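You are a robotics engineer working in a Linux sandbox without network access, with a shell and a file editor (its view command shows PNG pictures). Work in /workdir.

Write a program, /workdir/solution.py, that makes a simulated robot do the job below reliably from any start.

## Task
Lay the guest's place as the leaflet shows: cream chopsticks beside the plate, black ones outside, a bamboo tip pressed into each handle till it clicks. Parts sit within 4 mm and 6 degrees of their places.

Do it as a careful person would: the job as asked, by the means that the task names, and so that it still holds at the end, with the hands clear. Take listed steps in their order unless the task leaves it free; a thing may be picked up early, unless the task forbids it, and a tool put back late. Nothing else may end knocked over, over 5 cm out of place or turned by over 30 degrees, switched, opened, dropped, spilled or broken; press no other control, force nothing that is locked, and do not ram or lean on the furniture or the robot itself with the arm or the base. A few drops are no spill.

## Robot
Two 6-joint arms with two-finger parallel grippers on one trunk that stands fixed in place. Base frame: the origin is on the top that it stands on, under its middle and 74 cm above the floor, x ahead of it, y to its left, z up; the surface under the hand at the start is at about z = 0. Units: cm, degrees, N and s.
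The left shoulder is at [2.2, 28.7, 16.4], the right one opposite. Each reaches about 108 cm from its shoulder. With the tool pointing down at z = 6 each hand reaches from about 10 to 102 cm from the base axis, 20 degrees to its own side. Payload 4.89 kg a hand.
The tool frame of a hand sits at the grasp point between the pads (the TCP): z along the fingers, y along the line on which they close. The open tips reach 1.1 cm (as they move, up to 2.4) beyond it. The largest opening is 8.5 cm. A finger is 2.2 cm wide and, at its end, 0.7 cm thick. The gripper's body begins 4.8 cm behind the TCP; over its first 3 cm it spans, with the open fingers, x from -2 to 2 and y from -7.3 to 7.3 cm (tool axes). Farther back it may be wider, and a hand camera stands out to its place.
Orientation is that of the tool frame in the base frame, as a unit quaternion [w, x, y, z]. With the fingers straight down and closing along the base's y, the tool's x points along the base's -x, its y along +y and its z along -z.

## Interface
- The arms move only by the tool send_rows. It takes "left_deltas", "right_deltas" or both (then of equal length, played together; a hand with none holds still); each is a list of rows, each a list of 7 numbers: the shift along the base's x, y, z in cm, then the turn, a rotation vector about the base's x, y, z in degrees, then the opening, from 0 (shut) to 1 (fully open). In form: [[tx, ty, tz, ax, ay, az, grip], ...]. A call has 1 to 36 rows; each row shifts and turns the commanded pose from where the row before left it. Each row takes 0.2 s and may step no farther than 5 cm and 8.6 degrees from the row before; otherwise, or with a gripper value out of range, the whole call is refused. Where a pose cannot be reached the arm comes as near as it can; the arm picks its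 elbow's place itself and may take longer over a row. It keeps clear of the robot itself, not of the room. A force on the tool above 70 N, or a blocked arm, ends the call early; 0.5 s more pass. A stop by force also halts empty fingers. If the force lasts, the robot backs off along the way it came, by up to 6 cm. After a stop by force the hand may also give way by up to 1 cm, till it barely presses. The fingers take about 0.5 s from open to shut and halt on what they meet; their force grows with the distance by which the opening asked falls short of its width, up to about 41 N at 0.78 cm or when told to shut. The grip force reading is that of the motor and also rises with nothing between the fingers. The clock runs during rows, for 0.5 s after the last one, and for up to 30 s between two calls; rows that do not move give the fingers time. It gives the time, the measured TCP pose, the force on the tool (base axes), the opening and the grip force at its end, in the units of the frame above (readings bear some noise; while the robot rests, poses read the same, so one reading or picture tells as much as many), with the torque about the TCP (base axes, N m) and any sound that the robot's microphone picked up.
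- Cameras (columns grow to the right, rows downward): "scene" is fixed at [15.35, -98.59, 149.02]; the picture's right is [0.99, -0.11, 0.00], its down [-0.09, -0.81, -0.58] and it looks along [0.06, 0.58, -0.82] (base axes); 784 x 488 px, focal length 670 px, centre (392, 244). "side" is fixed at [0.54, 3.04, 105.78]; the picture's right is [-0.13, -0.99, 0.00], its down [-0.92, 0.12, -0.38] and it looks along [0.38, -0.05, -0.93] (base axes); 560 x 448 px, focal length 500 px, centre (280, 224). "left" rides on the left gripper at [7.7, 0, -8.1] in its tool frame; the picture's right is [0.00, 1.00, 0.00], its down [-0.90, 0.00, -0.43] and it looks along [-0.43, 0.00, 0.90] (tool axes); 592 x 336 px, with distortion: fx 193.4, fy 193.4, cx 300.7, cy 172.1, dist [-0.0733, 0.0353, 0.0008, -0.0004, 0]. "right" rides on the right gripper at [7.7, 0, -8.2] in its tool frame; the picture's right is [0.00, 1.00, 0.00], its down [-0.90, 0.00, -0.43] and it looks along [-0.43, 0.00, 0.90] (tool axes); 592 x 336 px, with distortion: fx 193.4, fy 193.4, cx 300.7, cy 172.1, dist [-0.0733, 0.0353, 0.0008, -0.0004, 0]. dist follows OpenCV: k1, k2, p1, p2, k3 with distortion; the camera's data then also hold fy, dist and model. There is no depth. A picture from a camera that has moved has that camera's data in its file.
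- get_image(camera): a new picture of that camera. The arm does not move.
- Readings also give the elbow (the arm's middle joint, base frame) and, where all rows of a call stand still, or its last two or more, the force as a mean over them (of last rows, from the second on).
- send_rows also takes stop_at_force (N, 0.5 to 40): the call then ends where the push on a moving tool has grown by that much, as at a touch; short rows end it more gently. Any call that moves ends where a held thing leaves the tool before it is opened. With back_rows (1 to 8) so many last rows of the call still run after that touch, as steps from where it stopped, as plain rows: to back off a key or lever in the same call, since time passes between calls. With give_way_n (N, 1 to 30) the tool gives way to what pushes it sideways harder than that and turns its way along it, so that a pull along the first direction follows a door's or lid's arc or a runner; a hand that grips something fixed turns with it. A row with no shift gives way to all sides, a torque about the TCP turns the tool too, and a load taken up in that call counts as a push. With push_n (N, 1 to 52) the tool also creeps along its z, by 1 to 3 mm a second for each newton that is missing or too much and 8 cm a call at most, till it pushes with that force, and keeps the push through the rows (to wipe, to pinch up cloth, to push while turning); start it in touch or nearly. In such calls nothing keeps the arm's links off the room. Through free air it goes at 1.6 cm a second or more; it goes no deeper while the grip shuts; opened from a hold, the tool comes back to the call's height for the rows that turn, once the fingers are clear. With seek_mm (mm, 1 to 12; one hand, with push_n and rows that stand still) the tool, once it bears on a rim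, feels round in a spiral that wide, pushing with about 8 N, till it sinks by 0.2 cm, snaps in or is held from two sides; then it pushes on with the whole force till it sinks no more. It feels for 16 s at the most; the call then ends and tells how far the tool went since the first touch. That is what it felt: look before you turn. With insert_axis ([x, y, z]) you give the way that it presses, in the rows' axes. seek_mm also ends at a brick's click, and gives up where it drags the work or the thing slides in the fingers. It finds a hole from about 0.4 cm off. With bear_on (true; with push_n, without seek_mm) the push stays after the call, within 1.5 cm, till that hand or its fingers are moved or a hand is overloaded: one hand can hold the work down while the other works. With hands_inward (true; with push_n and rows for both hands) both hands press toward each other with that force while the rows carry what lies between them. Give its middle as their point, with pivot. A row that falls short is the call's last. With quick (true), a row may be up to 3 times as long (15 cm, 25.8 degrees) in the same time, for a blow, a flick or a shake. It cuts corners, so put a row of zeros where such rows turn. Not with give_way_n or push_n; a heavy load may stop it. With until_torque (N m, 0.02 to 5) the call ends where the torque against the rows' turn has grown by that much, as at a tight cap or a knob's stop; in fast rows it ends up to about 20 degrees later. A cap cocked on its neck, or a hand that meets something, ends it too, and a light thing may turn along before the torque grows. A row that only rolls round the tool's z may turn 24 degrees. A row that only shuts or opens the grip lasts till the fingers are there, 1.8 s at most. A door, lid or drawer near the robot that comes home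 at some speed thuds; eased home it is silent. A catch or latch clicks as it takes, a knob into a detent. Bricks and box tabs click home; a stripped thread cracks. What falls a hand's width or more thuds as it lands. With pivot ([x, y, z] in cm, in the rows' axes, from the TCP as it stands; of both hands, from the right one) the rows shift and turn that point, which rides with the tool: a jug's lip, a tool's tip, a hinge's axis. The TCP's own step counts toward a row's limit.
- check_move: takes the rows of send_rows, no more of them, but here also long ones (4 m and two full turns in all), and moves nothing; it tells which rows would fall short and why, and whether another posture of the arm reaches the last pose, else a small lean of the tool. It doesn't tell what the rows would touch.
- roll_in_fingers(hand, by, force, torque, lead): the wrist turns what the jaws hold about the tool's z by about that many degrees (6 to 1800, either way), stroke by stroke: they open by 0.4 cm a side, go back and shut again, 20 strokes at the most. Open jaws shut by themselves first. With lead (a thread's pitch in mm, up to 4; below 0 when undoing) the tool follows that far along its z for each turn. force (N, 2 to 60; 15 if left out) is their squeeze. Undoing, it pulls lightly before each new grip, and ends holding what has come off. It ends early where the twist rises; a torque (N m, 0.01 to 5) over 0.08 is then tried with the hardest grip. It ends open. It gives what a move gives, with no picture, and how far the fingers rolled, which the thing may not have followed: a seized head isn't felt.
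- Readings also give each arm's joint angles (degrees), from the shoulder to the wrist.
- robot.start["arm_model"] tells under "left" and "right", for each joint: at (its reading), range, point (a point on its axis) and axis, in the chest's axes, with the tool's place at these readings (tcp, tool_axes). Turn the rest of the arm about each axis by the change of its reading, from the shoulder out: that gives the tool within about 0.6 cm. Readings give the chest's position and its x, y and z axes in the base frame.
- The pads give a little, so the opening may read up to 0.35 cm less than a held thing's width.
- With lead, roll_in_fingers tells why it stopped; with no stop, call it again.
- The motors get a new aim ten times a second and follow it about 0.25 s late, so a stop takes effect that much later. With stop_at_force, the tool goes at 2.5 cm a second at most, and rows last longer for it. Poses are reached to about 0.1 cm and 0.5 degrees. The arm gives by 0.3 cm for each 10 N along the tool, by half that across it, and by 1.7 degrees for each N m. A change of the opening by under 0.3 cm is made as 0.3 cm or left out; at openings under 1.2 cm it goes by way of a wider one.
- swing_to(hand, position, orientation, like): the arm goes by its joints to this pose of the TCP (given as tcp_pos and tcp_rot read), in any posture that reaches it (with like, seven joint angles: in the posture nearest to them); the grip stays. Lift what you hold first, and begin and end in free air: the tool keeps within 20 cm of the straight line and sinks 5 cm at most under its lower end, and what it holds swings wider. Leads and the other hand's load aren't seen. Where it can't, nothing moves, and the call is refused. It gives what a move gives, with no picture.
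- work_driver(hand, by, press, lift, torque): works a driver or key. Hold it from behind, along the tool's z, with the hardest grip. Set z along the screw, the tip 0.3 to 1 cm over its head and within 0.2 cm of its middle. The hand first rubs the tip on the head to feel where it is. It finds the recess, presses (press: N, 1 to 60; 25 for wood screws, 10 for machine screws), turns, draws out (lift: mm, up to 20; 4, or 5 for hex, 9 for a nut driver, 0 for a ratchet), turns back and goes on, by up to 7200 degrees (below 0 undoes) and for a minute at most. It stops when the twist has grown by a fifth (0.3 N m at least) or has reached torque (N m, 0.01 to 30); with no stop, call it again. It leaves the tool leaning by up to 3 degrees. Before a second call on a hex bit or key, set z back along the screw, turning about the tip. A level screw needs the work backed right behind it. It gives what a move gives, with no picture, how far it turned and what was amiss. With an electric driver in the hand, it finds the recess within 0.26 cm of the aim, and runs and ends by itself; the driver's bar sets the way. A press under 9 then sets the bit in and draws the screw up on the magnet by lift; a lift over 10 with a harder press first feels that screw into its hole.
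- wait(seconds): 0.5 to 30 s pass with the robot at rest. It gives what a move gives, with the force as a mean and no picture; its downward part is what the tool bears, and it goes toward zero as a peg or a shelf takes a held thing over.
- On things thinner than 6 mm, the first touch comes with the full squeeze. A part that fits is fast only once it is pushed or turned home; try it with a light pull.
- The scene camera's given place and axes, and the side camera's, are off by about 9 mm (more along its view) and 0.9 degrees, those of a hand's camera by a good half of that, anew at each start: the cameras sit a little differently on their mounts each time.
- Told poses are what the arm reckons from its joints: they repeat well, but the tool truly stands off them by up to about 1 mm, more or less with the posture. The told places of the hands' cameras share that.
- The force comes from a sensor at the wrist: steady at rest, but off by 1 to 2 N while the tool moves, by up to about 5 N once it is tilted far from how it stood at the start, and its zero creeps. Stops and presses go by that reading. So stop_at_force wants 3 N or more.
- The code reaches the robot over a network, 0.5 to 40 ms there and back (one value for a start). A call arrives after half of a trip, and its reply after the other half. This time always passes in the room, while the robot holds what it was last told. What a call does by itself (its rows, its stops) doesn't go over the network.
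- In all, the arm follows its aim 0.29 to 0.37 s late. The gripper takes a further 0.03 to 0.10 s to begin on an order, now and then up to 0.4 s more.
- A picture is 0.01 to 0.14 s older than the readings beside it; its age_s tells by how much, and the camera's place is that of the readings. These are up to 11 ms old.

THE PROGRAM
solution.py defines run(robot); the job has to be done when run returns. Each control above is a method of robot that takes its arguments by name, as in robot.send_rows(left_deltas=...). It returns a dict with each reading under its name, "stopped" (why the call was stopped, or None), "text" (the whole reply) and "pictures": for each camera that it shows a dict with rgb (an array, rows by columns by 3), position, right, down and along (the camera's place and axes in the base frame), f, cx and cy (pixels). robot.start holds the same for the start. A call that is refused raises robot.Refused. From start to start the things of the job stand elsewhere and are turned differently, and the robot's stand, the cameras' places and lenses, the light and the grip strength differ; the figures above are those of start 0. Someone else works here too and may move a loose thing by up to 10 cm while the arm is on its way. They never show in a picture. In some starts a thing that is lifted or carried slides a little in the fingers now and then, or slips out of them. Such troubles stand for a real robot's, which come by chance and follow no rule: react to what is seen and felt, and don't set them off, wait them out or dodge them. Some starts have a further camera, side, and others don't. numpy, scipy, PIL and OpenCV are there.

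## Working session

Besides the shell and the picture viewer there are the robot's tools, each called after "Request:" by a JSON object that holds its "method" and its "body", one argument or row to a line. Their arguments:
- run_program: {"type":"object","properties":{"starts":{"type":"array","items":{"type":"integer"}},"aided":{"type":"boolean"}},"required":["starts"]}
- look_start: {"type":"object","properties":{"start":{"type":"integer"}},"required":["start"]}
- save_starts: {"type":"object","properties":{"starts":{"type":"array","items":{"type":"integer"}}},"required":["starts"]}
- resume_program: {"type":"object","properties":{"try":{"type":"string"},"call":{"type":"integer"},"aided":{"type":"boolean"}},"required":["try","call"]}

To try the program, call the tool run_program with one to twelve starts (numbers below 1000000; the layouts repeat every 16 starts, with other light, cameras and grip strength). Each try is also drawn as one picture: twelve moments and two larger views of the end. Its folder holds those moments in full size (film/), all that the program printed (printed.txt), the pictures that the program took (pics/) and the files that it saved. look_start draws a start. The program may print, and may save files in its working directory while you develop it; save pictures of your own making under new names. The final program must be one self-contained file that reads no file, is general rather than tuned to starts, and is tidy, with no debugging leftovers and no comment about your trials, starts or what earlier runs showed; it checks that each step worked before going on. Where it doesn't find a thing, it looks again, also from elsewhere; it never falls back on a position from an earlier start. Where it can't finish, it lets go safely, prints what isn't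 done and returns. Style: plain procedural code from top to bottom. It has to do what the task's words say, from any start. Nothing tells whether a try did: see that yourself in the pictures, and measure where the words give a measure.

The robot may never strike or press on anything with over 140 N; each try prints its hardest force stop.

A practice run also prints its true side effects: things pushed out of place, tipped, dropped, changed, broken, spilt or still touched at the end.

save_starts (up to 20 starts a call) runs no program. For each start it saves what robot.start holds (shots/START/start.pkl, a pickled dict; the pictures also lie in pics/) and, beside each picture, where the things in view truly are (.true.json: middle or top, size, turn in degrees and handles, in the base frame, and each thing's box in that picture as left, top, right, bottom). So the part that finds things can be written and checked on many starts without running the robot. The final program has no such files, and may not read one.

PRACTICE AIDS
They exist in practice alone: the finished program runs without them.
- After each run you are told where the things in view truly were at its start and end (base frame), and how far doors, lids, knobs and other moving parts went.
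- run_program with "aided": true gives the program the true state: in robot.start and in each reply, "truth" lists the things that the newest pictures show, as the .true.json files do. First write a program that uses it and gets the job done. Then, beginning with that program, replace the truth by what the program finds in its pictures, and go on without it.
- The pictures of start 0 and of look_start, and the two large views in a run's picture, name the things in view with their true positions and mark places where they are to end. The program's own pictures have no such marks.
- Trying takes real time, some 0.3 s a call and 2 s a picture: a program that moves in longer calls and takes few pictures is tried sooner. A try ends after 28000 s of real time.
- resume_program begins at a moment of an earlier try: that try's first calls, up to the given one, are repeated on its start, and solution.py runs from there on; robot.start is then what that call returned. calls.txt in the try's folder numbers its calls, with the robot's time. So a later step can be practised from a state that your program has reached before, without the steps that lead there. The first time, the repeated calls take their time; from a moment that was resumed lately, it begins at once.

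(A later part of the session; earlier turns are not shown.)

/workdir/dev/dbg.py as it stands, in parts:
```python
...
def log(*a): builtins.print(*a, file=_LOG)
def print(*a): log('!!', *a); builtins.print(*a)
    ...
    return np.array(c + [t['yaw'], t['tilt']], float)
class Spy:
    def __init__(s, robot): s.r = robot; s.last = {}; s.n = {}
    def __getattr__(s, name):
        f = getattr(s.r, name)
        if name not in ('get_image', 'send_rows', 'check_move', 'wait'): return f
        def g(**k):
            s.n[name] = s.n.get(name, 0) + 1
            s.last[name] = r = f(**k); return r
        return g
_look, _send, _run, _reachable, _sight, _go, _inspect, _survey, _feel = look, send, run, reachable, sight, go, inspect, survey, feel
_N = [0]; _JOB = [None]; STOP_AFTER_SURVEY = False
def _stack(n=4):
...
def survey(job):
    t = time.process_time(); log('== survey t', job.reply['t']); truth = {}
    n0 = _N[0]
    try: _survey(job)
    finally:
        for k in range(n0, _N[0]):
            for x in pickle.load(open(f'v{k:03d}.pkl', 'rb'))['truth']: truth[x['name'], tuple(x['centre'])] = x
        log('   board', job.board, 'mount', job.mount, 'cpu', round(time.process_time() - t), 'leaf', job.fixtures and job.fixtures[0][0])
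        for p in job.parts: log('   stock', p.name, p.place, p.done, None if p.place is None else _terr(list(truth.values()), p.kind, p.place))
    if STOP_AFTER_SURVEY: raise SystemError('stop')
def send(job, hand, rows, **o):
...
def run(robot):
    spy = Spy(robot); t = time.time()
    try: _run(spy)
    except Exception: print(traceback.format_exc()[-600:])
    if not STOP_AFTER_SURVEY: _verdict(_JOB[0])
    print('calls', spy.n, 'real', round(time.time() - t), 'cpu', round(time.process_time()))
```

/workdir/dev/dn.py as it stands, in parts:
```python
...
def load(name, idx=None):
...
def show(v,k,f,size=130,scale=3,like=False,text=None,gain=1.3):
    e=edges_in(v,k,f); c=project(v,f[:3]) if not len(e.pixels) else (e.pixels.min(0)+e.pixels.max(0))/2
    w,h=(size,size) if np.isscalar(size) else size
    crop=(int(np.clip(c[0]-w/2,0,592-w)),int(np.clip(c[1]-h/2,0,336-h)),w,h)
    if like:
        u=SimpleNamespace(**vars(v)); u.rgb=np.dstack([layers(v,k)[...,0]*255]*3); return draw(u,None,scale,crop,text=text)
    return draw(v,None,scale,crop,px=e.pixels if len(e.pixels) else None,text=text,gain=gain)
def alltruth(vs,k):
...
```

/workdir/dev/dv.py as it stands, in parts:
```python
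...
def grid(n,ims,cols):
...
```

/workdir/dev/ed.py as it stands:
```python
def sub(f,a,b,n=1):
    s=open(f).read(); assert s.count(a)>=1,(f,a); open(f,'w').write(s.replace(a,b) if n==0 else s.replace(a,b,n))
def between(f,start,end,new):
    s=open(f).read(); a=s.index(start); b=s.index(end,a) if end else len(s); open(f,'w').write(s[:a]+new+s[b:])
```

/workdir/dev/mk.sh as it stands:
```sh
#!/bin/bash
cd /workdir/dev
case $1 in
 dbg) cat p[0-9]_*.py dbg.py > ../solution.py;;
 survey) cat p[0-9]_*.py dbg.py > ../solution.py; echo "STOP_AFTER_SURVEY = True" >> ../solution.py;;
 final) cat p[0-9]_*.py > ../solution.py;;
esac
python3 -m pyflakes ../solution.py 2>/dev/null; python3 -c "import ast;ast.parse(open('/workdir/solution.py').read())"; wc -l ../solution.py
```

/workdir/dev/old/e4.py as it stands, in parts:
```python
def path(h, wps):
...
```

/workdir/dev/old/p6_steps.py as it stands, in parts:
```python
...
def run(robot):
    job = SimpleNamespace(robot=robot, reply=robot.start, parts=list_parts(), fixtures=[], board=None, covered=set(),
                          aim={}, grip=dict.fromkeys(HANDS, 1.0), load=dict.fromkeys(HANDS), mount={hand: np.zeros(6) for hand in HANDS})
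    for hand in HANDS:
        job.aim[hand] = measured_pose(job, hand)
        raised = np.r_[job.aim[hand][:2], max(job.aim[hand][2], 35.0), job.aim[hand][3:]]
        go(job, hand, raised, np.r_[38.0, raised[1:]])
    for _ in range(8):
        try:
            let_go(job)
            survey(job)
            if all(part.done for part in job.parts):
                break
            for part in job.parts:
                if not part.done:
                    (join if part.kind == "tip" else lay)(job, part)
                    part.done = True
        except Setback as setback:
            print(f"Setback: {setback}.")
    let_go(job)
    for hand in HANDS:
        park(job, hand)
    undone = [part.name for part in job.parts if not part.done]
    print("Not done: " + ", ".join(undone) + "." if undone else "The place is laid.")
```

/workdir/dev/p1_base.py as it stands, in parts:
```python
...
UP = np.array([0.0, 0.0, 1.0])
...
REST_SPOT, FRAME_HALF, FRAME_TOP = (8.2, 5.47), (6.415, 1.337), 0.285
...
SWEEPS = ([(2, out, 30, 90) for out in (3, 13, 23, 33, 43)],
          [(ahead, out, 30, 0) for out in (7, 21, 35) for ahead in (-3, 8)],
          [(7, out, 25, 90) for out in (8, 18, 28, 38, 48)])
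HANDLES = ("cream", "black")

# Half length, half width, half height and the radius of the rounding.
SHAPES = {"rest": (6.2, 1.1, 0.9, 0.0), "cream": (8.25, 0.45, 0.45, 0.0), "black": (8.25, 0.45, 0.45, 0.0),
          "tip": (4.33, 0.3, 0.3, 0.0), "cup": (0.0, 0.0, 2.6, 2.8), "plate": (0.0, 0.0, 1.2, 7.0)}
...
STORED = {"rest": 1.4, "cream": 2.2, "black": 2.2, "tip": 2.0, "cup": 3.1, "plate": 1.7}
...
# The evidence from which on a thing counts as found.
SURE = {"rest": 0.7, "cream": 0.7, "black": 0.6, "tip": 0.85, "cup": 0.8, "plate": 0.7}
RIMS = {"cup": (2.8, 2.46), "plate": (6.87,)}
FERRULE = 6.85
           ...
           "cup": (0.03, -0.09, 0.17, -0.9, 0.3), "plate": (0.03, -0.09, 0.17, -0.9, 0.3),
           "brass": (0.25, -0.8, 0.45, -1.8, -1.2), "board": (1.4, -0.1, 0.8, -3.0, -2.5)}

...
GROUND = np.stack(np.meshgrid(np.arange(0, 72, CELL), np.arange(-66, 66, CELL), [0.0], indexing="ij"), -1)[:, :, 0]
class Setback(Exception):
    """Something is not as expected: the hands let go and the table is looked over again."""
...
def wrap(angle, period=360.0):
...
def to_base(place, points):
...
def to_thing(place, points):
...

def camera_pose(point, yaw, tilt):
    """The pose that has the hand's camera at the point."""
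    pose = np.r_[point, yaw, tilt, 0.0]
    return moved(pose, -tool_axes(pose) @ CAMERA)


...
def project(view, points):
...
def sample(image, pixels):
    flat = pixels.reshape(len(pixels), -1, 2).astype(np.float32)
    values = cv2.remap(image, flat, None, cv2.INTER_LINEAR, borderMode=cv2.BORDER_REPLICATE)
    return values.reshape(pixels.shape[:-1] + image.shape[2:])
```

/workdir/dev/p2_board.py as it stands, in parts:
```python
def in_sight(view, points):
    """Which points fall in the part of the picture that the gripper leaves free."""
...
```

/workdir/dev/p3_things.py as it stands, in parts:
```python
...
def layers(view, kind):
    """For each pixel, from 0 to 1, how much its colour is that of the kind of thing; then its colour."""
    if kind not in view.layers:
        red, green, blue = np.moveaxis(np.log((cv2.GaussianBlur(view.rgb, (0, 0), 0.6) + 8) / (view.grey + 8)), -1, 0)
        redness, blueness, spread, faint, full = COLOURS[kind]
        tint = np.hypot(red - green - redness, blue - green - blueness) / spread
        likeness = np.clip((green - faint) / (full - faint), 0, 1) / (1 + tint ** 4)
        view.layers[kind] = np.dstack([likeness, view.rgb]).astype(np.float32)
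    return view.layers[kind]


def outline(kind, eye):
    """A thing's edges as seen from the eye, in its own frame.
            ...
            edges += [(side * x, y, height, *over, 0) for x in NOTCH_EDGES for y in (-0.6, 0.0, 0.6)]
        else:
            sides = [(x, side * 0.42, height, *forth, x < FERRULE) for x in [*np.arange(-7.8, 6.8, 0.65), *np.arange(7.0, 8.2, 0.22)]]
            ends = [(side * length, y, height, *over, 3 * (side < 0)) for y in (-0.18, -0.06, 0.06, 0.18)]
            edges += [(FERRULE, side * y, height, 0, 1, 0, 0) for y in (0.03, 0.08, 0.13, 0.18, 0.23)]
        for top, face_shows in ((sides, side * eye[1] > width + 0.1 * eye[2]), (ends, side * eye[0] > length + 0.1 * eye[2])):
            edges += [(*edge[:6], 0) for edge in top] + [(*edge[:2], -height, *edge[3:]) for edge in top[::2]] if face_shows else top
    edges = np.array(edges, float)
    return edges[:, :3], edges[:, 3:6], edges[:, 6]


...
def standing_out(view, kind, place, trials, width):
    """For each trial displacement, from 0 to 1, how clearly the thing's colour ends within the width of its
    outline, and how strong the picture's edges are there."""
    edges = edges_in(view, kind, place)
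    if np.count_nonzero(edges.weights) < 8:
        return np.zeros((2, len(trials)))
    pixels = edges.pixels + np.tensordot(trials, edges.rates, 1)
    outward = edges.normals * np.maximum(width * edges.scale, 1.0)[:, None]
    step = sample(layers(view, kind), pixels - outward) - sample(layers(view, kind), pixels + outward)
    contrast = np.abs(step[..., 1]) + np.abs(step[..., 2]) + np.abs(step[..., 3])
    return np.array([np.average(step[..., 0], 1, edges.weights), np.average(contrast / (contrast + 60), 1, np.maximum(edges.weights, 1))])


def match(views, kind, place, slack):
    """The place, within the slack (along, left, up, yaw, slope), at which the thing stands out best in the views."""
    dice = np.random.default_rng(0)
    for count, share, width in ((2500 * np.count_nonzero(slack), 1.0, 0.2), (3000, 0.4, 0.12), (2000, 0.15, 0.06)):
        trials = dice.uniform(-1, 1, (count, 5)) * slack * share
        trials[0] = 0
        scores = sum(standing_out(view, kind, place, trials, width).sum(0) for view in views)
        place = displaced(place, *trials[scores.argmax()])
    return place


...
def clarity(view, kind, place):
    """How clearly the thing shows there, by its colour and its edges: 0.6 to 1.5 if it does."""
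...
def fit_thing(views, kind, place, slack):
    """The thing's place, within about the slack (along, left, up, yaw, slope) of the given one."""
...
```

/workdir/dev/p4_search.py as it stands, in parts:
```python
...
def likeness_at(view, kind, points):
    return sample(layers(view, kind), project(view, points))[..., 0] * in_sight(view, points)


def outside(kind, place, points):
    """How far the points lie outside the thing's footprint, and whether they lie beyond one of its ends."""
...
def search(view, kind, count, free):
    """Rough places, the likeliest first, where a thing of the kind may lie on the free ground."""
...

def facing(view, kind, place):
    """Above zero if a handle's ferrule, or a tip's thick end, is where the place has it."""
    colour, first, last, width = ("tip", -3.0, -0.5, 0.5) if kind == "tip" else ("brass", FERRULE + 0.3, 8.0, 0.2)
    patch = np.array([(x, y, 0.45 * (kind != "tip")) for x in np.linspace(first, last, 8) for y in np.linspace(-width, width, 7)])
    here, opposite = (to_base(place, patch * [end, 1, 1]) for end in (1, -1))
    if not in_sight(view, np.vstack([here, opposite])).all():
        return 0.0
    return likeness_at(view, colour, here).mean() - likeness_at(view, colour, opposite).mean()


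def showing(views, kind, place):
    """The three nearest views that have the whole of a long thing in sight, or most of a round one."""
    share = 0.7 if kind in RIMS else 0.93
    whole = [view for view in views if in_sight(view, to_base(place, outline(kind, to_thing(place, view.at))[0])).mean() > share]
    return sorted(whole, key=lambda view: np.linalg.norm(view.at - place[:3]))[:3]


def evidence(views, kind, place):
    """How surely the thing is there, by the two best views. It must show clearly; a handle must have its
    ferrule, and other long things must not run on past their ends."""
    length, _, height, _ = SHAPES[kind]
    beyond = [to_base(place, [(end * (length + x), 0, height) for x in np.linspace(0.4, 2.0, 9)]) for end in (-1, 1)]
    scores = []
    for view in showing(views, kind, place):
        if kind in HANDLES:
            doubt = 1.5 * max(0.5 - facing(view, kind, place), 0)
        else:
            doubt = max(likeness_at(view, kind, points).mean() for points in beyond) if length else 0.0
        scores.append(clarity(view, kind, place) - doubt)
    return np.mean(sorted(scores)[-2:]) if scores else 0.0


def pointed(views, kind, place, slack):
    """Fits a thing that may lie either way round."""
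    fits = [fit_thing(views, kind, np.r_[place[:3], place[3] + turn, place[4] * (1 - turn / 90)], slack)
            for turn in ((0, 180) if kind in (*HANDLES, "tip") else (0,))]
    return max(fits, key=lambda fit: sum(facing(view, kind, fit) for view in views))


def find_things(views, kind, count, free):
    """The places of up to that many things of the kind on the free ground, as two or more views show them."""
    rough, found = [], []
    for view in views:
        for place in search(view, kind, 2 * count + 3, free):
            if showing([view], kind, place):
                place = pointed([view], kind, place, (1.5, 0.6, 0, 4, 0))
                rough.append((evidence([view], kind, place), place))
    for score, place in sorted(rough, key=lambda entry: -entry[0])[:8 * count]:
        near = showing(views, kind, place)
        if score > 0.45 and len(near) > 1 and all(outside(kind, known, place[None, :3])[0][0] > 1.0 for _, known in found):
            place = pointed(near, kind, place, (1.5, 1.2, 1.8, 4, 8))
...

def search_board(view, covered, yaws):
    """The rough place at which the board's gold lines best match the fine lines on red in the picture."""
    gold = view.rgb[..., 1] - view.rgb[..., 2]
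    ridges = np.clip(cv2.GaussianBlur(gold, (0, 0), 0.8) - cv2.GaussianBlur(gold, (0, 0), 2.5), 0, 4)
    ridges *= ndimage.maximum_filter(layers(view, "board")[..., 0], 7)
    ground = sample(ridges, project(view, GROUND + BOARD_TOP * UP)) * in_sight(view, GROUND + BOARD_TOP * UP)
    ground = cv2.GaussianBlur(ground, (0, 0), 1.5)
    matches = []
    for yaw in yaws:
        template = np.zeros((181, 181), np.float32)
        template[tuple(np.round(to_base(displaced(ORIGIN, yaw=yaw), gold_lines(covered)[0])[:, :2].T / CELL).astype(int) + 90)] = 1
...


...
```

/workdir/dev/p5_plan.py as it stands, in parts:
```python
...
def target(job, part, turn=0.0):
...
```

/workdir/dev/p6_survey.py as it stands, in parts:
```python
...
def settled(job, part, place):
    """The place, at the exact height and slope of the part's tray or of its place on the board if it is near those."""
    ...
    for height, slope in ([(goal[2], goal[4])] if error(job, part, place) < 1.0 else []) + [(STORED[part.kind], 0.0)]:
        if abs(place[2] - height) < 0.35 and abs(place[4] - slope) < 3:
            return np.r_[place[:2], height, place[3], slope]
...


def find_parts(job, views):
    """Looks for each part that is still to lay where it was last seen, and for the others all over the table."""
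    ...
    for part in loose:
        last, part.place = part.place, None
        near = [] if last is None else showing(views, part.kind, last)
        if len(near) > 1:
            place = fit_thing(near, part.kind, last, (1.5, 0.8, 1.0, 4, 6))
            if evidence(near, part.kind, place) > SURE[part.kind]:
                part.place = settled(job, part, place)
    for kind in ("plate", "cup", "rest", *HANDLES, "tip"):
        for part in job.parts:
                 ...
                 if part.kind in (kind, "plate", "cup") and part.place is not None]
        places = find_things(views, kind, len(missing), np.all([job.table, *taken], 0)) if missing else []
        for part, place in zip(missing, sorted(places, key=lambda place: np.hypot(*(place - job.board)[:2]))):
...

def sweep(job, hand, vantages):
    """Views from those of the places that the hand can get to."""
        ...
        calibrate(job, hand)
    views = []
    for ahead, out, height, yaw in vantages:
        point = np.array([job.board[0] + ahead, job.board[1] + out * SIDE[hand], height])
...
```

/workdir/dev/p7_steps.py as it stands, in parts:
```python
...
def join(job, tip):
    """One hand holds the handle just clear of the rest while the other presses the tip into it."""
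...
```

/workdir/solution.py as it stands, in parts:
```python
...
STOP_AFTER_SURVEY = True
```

View /workdir/view/a.png

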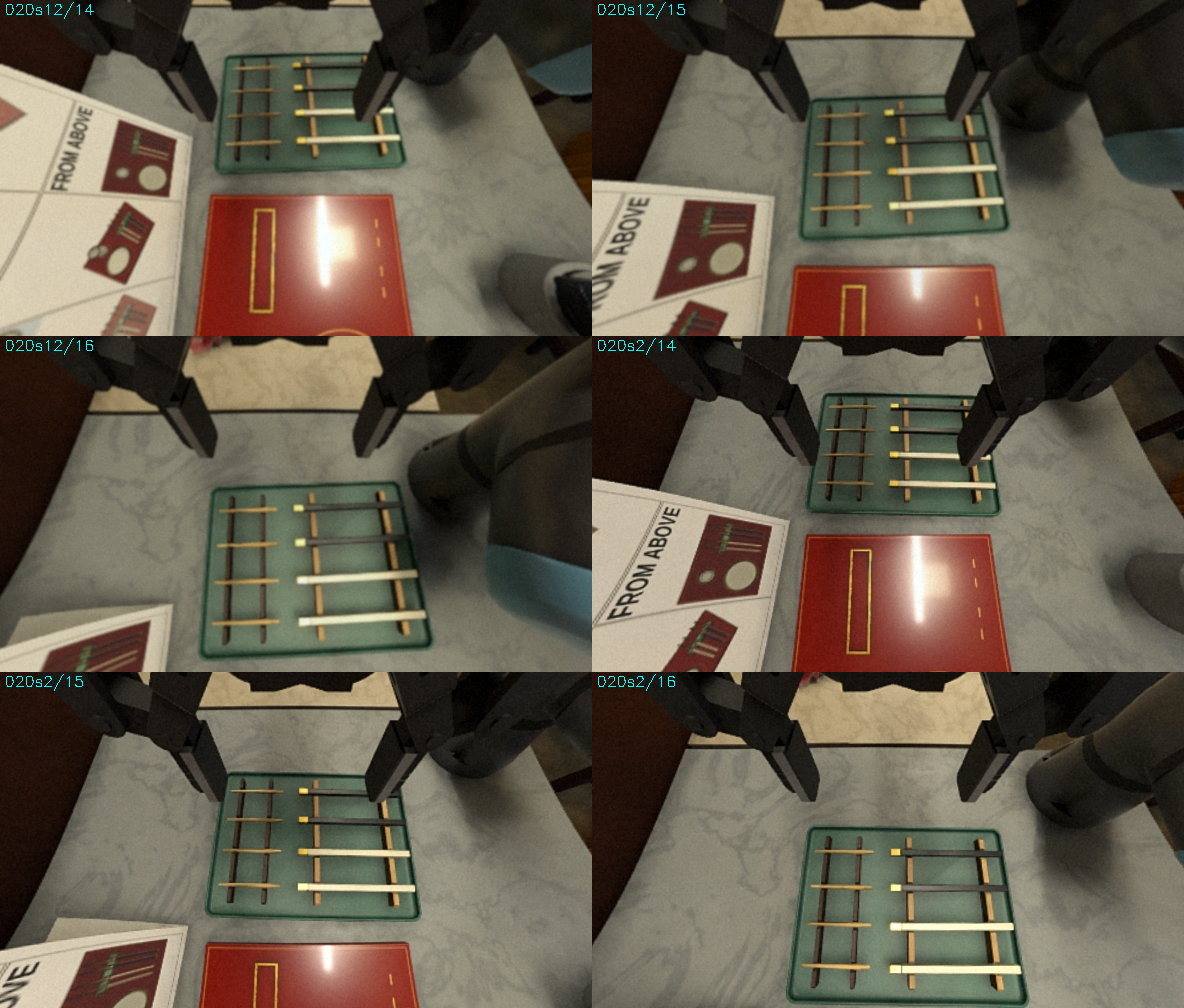

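```bash
cd /workdir/dev; python3 - <<'E'
from ed import *
sub('p3_things.py','''    """For each pixel, from 0 to 1, how much its colour is that of the kind of thing; then its colour."""''','''    """For each pixel, from 0 to 255, how much its colour is that of the kind of thing; then its colour."""''')
sub('p3_things.py','np.dstack([likeness, view.rgb]).astype(np.float32)','np.dstack([255 * likeness, view.rgb]).astype(np.uint8)')
sub('p3_things.py','np.average(step[..., 0], 1, edges.weights)','np.average(step[..., 0] / 255, 1, edges.weights)')
sub('p1_base.py','return values.reshape(pixels.shape[:-1] + image.shape[2:])','return values.reshape(pixels.shape[:-1] + image.shape[2:]).astype(np.float32)')
sub('p4_search.py','project(view, points))[..., 0] * in_sight(view, points)','project(view, points))[..., 0] / 255 * in_sight(view, points)')
sub('p4_search.py','ridges *= ndimage.maximum_filter(layers(view, "board")[..., 0], 7)','ridges *= ndimage.maximum_filter(layers(view, "board")[..., 0], 7) / 255')
sub('p1_base.py','''"brass": (0.25, -0.8, 0.45, -1.8, -1.2), ''','')
between('p4_search.py','def facing','def showing','''def facing(view, kind, place):
    """Above zero if the yellower end is where the place has it: a handle's ferrule, or a tip's thick end."""
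    first, last, width, height = (-3.0, -0.5, 0.5, 0.0) if kind == "tip" else (FERRULE + 0.3, 8.0, 0.2, 0.3)
    patch = np.array([(x, y, height) for x in np.linspace(first, last, 8) for y in np.linspace(-width, width, 7)])
    ends = np.array([to_base(place, patch * [end, 1, 1]) for end in (1, -1)])
    if kind == "tip":
        shares = likeness_at(view, kind, ends)
    else:
        colours = sample(view.rgb, project(view, ends)) + 8
        shares = np.log(colours[..., 1] / colours[..., 2])
    return float(np.mean(shares[0] - shares[1])) * in_sight(view, ends).all()


''')
between('p4_search.py','def evidence','def pointed','''def evidence(views, kind, place):
    """How surely the thing is there, by the two best views. It must show clearly; a handle must have its
    ferrule, and other long things must not run on past their ends."""
    length, _, height, _ = SHAPES[kind]
    views = showing(views, kind, place)
    if not views:
        return 0.0
    scores = np.array([clarity(view, kind, place) for view in views])
    if kind in HANDLES:
        scores -= 2 * max(0.3 - max(facing(view, kind, place) for view in views), 0)
    elif length:
        beyond = np.array([to_base(place, [(end * (length + x), 0, height) for x in np.linspace(0.4, 2.0, 9)]) for end in (-1, 1)])
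        scores -= [likeness_at(view, kind, beyond).mean(1).max() for view in views]
    return np.sort(scores)[-2:].mean()


''')
sub('dbg.py',"""    try: _survey(job)
    finally:""","""    try: _survey(job)
    except Setback as e:
        if not STOP_AFTER_SURVEY: raise
        print(e)
    finally:""")
sub('dbg.py',"if STOP_AFTER_SURVEY: raise SystemError('stop')","if STOP_AFTER_SURVEY: raise Stop")
sub('dbg.py',"class Spy:","class Stop(Exception): pass\nclass Spy:")
sub('dbg.py',"    except Exception: print(trace","    except Stop: pass\n    except Exception: print(trace")
sub('dn.py',"layers(v,k)[...,0]*255","layers(v,k)[...,0]")
E
cat > tf.py <<'E'
from dn import *
import multiprocessing as mp
def one(name):
    cv2.setNumThreads(1)
    allv=load(name,range(18)); out=[]
    vs=[v for v in allv if v.by[0]=='sweep']
    free=GROUND[...,0]<vs[0].board[0]+22
    t0=time.time()
    for k,n in (('plate',1),('cup',1),('rest',1),('cream',2),('black',2),('tip',4)):
        T=alltruth(allv,k)
        if len(sys.argv)>2 and k not in sys.argv[2].split(','):
            if k in RIMS: free=free&(outside(k,T[0],GROUND)[0]>0.6)
            continue
        F=find_things(vs,k,n,free)
        for t in T:
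            f=min(F,key=lambda f:np.linalg.norm(f[:3]-t[:3])) if F else None
            if f is None or np.linalg.norm(f[:3]-t[:3])>2.5: out.append((name,k,None,f'MISSING {t} views {len(showing(vs,k,t))} ev {evidence(vs,k,t):.2f} found {F}')); continue
            e=np.r_[to_thing(t,f[:3]) if k not in RIMS else f[:3]-t[:3],wrap(f[3]-t[3],180 if k=='rest' else 360)*(k not in RIMS),f[4]-t[4]]
            out.append((name,k,e,evidence(vs,k,f)))
        fr=free&np.all([outside(k,t,GROUND)[0]>0.6 for t in T],0)
        old=SURE[k]; SURE[k]=0; G=find_things(vs,k,1,fr); SURE[k]=old
        if G: out.append((name,k,'false',(round(evidence(vs,k,G[0]),2),G[0])))
        if k in RIMS: free=free&(outside(k,T[0],GROUND)[0]>0.6)
    return out
if __name__=='__main__':
    names=sorted(os.path.basename(p) for p in glob.glob('/workdir/runs/'+sys.argv[1]))
    with mp.Pool(2) as p: R=sum(p.map(one,names),[])
    for r in R:
        if r[2] is None: print(r[0],r[1],r[3])
    for k in SHAPES:
        E=np.array([r[2] for r in R if r[1]==k and isinstance(r[2],np.ndarray)]); ev=sorted(r[3] for r in R if r[1]==k and isinstance(r[2],np.ndarray))
        if len(E): print(k,len(E),'mean',E.mean(0),'sd',E.std(0),'min',E.min(0),'max',E.max(0),'ev',np.array(ev[:3]))
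        print('   false',[(r[0][9:],r[3][0].item(),r[3][1][:3]) for r in sorted((r for r in R if r[1]==k and isinstance(r[2],str)),key=lambda r:-r[3][0])[:3]])
E
time OMP_NUM_THREADS=1 python3 tf.py '020_*'
```

```text
020_start11 tip MISSING [ 42.3 -21.    2.    0.    0. ] views 3 ev 0.82 found [array([ 36.47,  -2.67,   0.95, 270.93,  -3.49]), array([ 42.2 , -31.08,   2.02,  -0.02,  -0.41]), array([ 42.21, -26.16,   1.97,   0.02,  -0.55]), array([ 42.13, -36.16,   2.18,  -0.04,  -1.39])]
020_start12 plate MISSING [ 36.8  40.2   1.7 -91.    0. ] views 3 ev 1.06 found []
020_start12 rest MISSING [ 19.8  43.7   1.4 -91.    0. ] views 1 ev 1.12 found []
020_start12 black MISSING [ 24.9 -32.    2.2   2.    0. ] views 2 ev 0.57 found [array([ 25.01, -37.05,   2.21,   2.32,  -1.59])]
020_start13 plate MISSING [ 36.6  36.1   1.7 -89.    0. ] views 3 ev 1.04 found []
020_start13 rest MISSING [ 19.5  38.9   1.4 -89.    0. ] views 1 ev 0.86 found []
020_start15 plate MISSING [ 39.8  38.3   1.7 -96.    0. ] views 3 ev 0.98 found []
020_start2 rest MISSING [ 25.4  44.8   1.4 -88.    0. ] views 1 ev 1.19 found []
020_start5 cup MISSING [ 25.9  26.5   3.1 -87.    0. ] views 1 ev 1.23 found []
020_start5 rest MISSING [ 20.5  37.2   1.4 -87.    0. ] views 1 ev 1.26 found []
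020_start9 rest MISSING [ 23.6  48.5   1.4 -96.    0. ] views 1 ev 0.94 found []
020_start9 tip MISSING [ 39.4 -32.2   2.   -3.    0. ] views 3 ev 1.26 found [array([ 39.82, -22.25,   2.18, 356.52,  -0.08]), array([ 40.13, -17.29,   2.12, 356.68,   0.59]), array([ 39.61, -27.17,   1.97, 356.43,   0.02]), array([ 36.82,   2.61,   0.98, 269.99,  -0.15])]
rest 7 mean [ 0.01 -0.03 -0.2  -0.21  0.47] sd [0.06 0.03 0.09 0.23 0.19] min [-0.12 -0.1  -0.36 -0.7   0.17] max [ 0.07  0.   -0.08  0.04  0.74] ev [1.03 1.13 1.15]
   false [('6', 1.18, array([25.71, 41.61,  1.28])), ('15', 1.03, array([23.19, 43.22,  1.17])), ('11', 0.47, array([22.71, 41.21,  1.35]))]
cream 24 mean [-0.03 -0.01 -0.22 -7.47  0.04] sd [ 0.1   0.08  0.09 35.93  0.37] min [  -0.32   -0.13   -0.38 -179.8    -0.63] max [ 0.2   0.17 -0.02  0.62  1.23] ev [0.77 1.16 1.19]
   false [('15', 0.4, array([53.11, 20.12,  1.88])), ('12', 0.11, array([50.21, -0.69,  2.4 ]))]
black 23 mean [-0.04  0.01 -0.   -0.07 -0.71] sd [0.06 0.08 0.15 0.36 0.98] min [-0.17 -0.13 -0.32 -0.82 -3.21] max [0.05 0.22 0.33 0.54 1.6 ] ev [0.64 0.67 0.74]
   false [('4', 0.39, array([ 13.65, -33.05,   1.73]))]
tip 46 mean [-0.07 -0.02  0.06  0.14 -0.15] sd [0.05 0.07 0.07 0.36 0.64] min [-0.18 -0.16 -0.11 -0.57 -1.53] max [0.04 0.13 0.2  0.78 1.25] ev [1.1  1.11 1.12]
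   false [('9', 1.26, array([36.82,  2.61,  0.98])), ('11', 1.2, array([36.47, -2.67,  0.95])), ('13', 1.13, array([36.76, -2.36,  0.86]))]
cup 11 mean [-0.01 -0.01 -0.13  0.    0.  ] sd [0.06 0.06 0.05 0.   0.  ] min [-0.13 -0.1  -0.22  0.    0.  ] max [ 0.09  0.12 -0.04  0.    0.  ] ev [1.14 1.14 1.21]
   false [('3', 1.28, array([29.89, 30.06,  2.92])), ('4', 0.71, array([ 53.66, -14.68,   1.9 ])), ('12', 0.66, array([49.75, -3.13,  2.78]))]
plate 9 mean [-0.02 -0.02 -0.38  0.    0.  ] sd [0.05 0.04 0.04 0.   0.  ] min [-0.09 -0.08 -0.43  0.    0.  ] max [ 0.06  0.05 -0.3   0.    0.  ] ev [0.76 0.8  0.81]
   false [('2', 0.45, array([57.53,  6.99,  0.65])), ('8', 0.44, array([52.51, -1.64,  1.79])), ('9', 0.37, array([ 28.76, -42.16,   0.62]))]
real	6m39.789s
user	12m17.106s
sys	0m28.928s
```

```bash
cd /workdir/dev; cat > /tmp/a.py <<'E'
import sys; sys.path.insert(0,'/workdir/dev')
from dn import *
ims=[]; R={'cream':[],'black':[]}
for name in sorted(os.path.basename(p) for p in glob.glob('/workdir/runs/020_*')):
    vs=[v for v in load(name,range(18)) if v.by[0]=='sweep']
    for k in ('cream','black'):
        for t in alltruth(vs,k):
            S=showing(vs,k,t); R[k].append(sorted([round(facing(v,k,t),2) for v in S])[::-1])
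    if name[9:] in('12','13','4'):
        t=alltruth(vs,'plate')[0]
        for v in showing(vs,'plate',t): ims.append(show(v,'plate',t,130,3))
for k in R: print(k,sorted(R[k])[:12])
grid('a',ims,3)
E
python3 /tmp/a.py | sed 's/np.float64//g; s/np.float32//g'
```

```text
cream [[(0.13), (-0.14)], [(0.24), (0.03)], [(0.26), (-0.12)], [(0.38), (0.27)], [(0.43), (-0.12), (-0.16)], [(0.43), (0.34)], [(0.49), (0.35)], [(0.51), (0.1)], [(0.51), (0.4), (0.25)], [(0.52), (-0.16)], [(0.53), (0.05), (0.03)], [(0.54), (0.43)]]
black [[(0.16), (-0.07)], [(0.3), (-0.03)], [(0.4), (0.1)], [(0.41), (0.2)], [(0.42), (-0.05), (-0.14)], [(0.47), (-0.09)], [(0.5), (0.36)], [(0.51), (0.2)], [(0.51), (0.3)], [(0.51), (0.36)], [(0.52), (-0.04)], [(0.52), (0.32)]]
```

View /workdir/view/a.png

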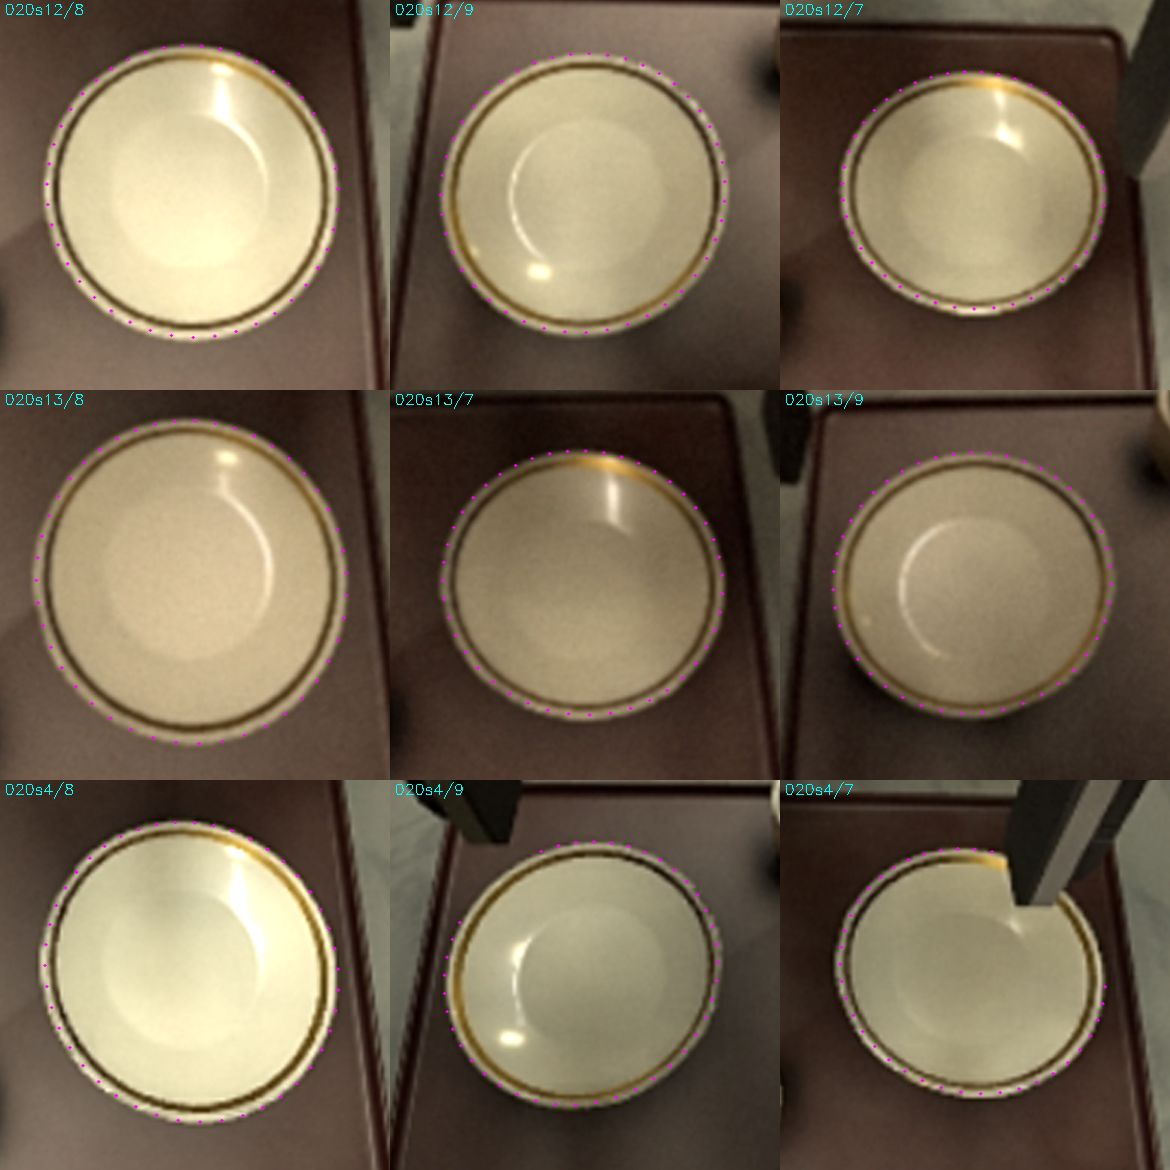

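```bash
cd /workdir/dev; python3 - <<'E'
from ed import *
between('p4_search.py','def facing','def search_board','''def showing(views, kind, place):
    """The three nearest views that have the whole of a thin thing in sight, or most of another."""
    share = 0.93 if kind in STICKS else 0.7
    whole = [view for view in views if in_sight(view, to_base(place, outline(kind, to_thing(place, view.at))[0])).mean() > share]
    return sorted(whole, key=lambda view: np.linalg.norm(view.at - place[:3]))[:3]


def facing(views, kind, place):
    """Above zero if a view shows a handle's yellow ferrule, or a tip's thick end, where the place has it."""
    middles, width, height = ((-1.8, 1.8), 0.5, 0.0) if kind == "tip" else ((FERRULE + 0.7, FERRULE - 0.9), 0.2, 0.3)
    patches = np.array([to_base(place, [(middle + x, y, height) for x in (-0.4, -0.2, 0, 0.2, 0.4) for y in np.linspace(-width, width, 7)])
                        for middle in middles])
    steps = []
    for view in views:
        if in_sight(view, patches).all():
            colours = sample(layers(view, kind), project(view, patches)) + 8
            steps.append(-np.diff(np.mean(colours[..., 0] / 255 if kind == "tip" else np.log(colours[..., 2] / colours[..., 3]), 1))[0])
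    return max(steps, default=0.0)


def doubt(views, kind, place):
    """What speaks against a long thing being there: a handle that has no ferrule, or another that runs on past its ends."""
    length, _, height, _ = SHAPES[kind]
    if kind in HANDLES:
        return 3 * max(0.4 - facing(views, kind, place), 0)
    beyond = np.array([to_base(place, [(end * (length + x), 0, height) for x in np.linspace(0.4, 2.0, 9)]) for end in (-1, 1)])
    return np.mean([likeness_at(view, kind, beyond).mean(1).max() for view in showing(views, kind, place)] or [1]) if length else 0.0


def confirmed(views, kind, place):
    """Fits a thing at any height near the place, to two or more views. Gives how surely it is there, and where."""
    near = showing(views, kind, place)
    if len(near) < 2:
        return 0.0, place
    place = fit_thing(near, kind, place, (1.5, 1.2, 1.8, 4, 8))
    if kind in STICKS and facing(views, kind, turned_about(place)) > facing(views, kind, place):
        place = fit_thing(near, kind, turned_about(place), (1.0, 0.5, 0.8, 2, 4))
    return np.mean(sorted(clarity(view, kind, place) for view in near)[-2:]) - doubt(views, kind, place), place


def find_things(views, kind, count, free):
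    """The places of up to that many things of the kind on the free ground."""
    rough, found = [], []
    for view in views:
        for place in search(view, kind, count + 4, free):
            if showing([view], kind, place):
                for start in (place, turned_about(place)) if kind in STICKS else (place,):
                    fit = match([view], kind, start, np.array([1.5, 0.6, 0, 4, 0]), 0.3)
                    rough.append((clarity(view, kind, fit) - doubt(views, kind, fit), fit))
    for score, place in sorted(rough, key=lambda entry: -entry[0])[:12 * count]:
        if score > 0.35 and all(outside(kind, known, place[None, :3])[0][0] > 1.0 for _, known in found):
            score, place = confirmed(views, kind, place)
            if score > SURE[kind] and all(outside(kind, known, place[None, :3])[0][0] > 0.3 for _, known in found):
                found.append((score, place))
    return [place for _, place in sorted(found, key=lambda entry: -entry[0])[:count]]


''')
sub('p3_things.py','def match(views, kind, place, slack):','def match(views, kind, place, slack, effort=1.0):')
sub('p3_things.py','(count, 5)) * slack','(int(count * effort), 5)) * slack')
sub('p1_base.py','HANDLES = ("cream", "black")\n','HANDLES = ("cream", "black")\nSTICKS = (*HANDLES, "tip")\n')
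sub('p1_base.py','def camera_pose','''def turned_about(place):
    return np.r_[place[:3], place[3] + 180, -place[4]]


def camera_pose''')
sub('p1_base.py','RIMS = {"cup": (2.8, 2.46), "plate": (6.87,)}','RIMS = {"cup": (2.8, 2.46), "plate": (7.02,)}\n# How far below its top a thing\'s rounded edges show.\nROUNDING = {"rest": 0.2, "cream": 0.2, "black": 0.08, "tip": 0.0, "cup": 0.13, "plate": 0.3}')
sub('p3_things.py','''    return edges[:, :3], edges[:, 3:6], edges[:, 6]''','''    return edges[:, :3] - np.outer(edges[:, 2] > 0, ROUNDING[kind] * UP), edges[:, 3:6], edges[:, 6]''')
sub('p6_survey.py','''        last, part.place = part.place, None
        near = [] if last is None else showing(views, part.kind, last)
        if len(near) > 1:
            place = fit_thing(near, part.kind, last, (1.5, 0.8, 1.0, 4, 6))
            if evidence(near, part.kind, place) > SURE[part.kind]:
                part.place = settled(job, part, place)
''','''        if part.place is not None:
            score, place = confirmed(views, part.kind, part.place)
            part.place = settled(job, part, place) if score > SURE[part.kind] else None
''')
sub('p6_survey.py','''        places = find_things''','''        taken += [outside("rest", target(job, job.parts[0]), GROUND)[0] > 1.0] if kind == "tip" else []
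        places = find_things''')
sub('p6_survey.py','("plate", "cup", "rest", *HANDLES, "tip")','("plate", "cup", "rest", *STICKS)')
sub('p1_base.py','"black": 0.6, "tip": 0.85','"black": 0.5, "tip": 0.85')
s=open('tf.py').read()
s=s.replace("def one(","def evidence(vs,k,f):\n    near=showing(vs,k,f)\n    return np.mean(sorted(clarity(v,k,f) for v in near)[-2:] or [0])-doubt(vs,k,f)\ndef one(")
s=s.replace("        F=find_things","        if k=='tip': free=free&(outside('rest',np.r_[to_base(vs[0].board,[*REST_SPOT,0]),vs[0].board[3],0],GROUND)[0]>1)\n        F=find_things")
s=s.replace("SURE[k]=0;","SURE[k]=0.01;").replace("fr=free&np.all([outside(k,t,GROUND)[0]>0.6","fr=free&np.all([outside(k,t,GROUND)[0]>1.6")
open('tf.py','w').write(s)
E
time OMP_NUM_THREADS=1 python3 tf.py '020_*'
```

```text
020_start5 cup MISSING [ 25.9  26.5   3.1 -87.    0. ] views 1 ev 1.12 found []
rest 12 mean [ 0.01 -0.03 -0.02 -0.1   0.33] sd [0.09 0.04 0.08 0.31 0.37] min [-0.13 -0.11 -0.18 -0.72 -0.47] max [0.21 0.03 0.1  0.24 0.81] ev [0.94 1.03 1.05]
   false [('2', 0.5, array([28.2 , 37.21,  1.04])), ('3', 0.46, array([27.83, 33.47,  2.85])), ('5', 0.46, array([23.68, 29.48,  2.04]))]
cream 24 mean [-0.03 -0.01 -0.02  0.03  0.06] sd [0.11 0.08 0.08 0.34 0.37] min [-0.34 -0.14 -0.17 -0.74 -0.56] max [0.2  0.17 0.15 0.62 1.25] ev [1.2  1.23 1.23]
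   false [('8', 0.45, array([52.41, 18.72,  0.07])), ('9', 0.41, array([51.9 , 13.44, -0.4 ])), ('5', 0.39, array([52.84,  1.82,  1.24]))]
black 24 mean [-0.04  0.01  0.07 -0.06 -0.66] sd [0.06 0.08 0.16 0.37 1.03] min [-0.16 -0.13 -0.28 -0.84 -3.24] max [0.06 0.22 0.44 0.59 1.64] ev [0.64 0.69 0.7 ]
   false [('4', 0.39, array([ 13.74, -33.25,   2.06])), ('15', 0.33, array([ 12.67, -31.46,   1.65]))]
tip 48 mean [-0.08 -0.02  0.06  0.13 -0.14] sd [0.05 0.07 0.07 0.35 0.64] min [-0.18 -0.16 -0.11 -0.57 -1.54] max [0.04 0.13 0.2  0.78 1.24] ev [1.1  1.11 1.11]
   false [('11', 0.95, array([38.97, -2.58,  2.04])), ('5', 0.94, array([36.64, -1.64,  5.26])), ('6', 0.72, array([43.26, 45.64,  2.06]))]
cup 11 mean [-0.01 -0.01 -0.    0.    0.  ] sd [0.06 0.06 0.05 0.   0.  ] min [-0.13 -0.11 -0.09  0.    0.  ] max [0.09 0.12 0.1  0.   0.  ] ev [1.13 1.14 1.2 ]
   false [('4', 0.72, array([ 53.48, -14.67,   2.24])), ('12', 0.66, array([49.95, -3.14,  2.71])), ('9', 0.63, array([50.96,  1.83,  1.55]))]
plate 12 mean [-0.03 -0.02 -0.04  0.    0.  ] sd [0.05 0.03 0.04 0.   0.  ] min [-0.1  -0.09 -0.09  0.    0.  ] max [0.05 0.04 0.05 0.   0.  ] ev [1.2  1.24 1.35]
   false [('15', 0.44, array([54.12, -4.3 , -0.08])), ('2', 0.44, array([57.25,  7.05,  0.87])), ('13', 0.42, array([ 27.  , -46.07,   1.85]))]
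real	5m5.773s
user	9m42.512s
sys	0m15.199s
```

```bash
cd /workdir/dev; python3 - <<'E'
from ed import *
sub('p4_search.py','''            if score > SURE[kind] and all(''','''            on_ground = free.flat[np.linalg.norm(GROUND - place[:3], axis=2).argmin()] and 0 < place[2] < STORED[kind] + 1.5
            if score > SURE[kind] and on_ground and all(''')
sub('p6_survey.py','abs(place[2] - height) < 0.35 and abs(place[4] - slope) < 3','abs(place[2] - height) < (0.55 if part.kind in STICKS else 0.25) and abs(place[4] - slope) < 4.5')
between('p6_survey.py','    views = []\n    for vantages in ()',None,'''    if all(part.done for part in job.parts):
        return
    views = sweep(job, "left", SWEEPS[0])
    for hand, vantages in zip(("right", "left", "right", "left", "right"), (SWEEPS[0], SWEEPS[1], SWEEPS[1], SWEEPS[2], SWEEPS[2])):
        views += sweep(job, hand, vantages)
        find_parts(job, views)
        if all(part.place is not None for part in job.parts):
            return
    raise Setback("not found: " + ", ".join(part.name for part in job.parts if part.place is None))
''')
sub('dbg.py',"_N = [0];","ROUNDS = 3; _N = [0];")
E
./mk.sh dbg
```

```text
1239 ../solution.py
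```

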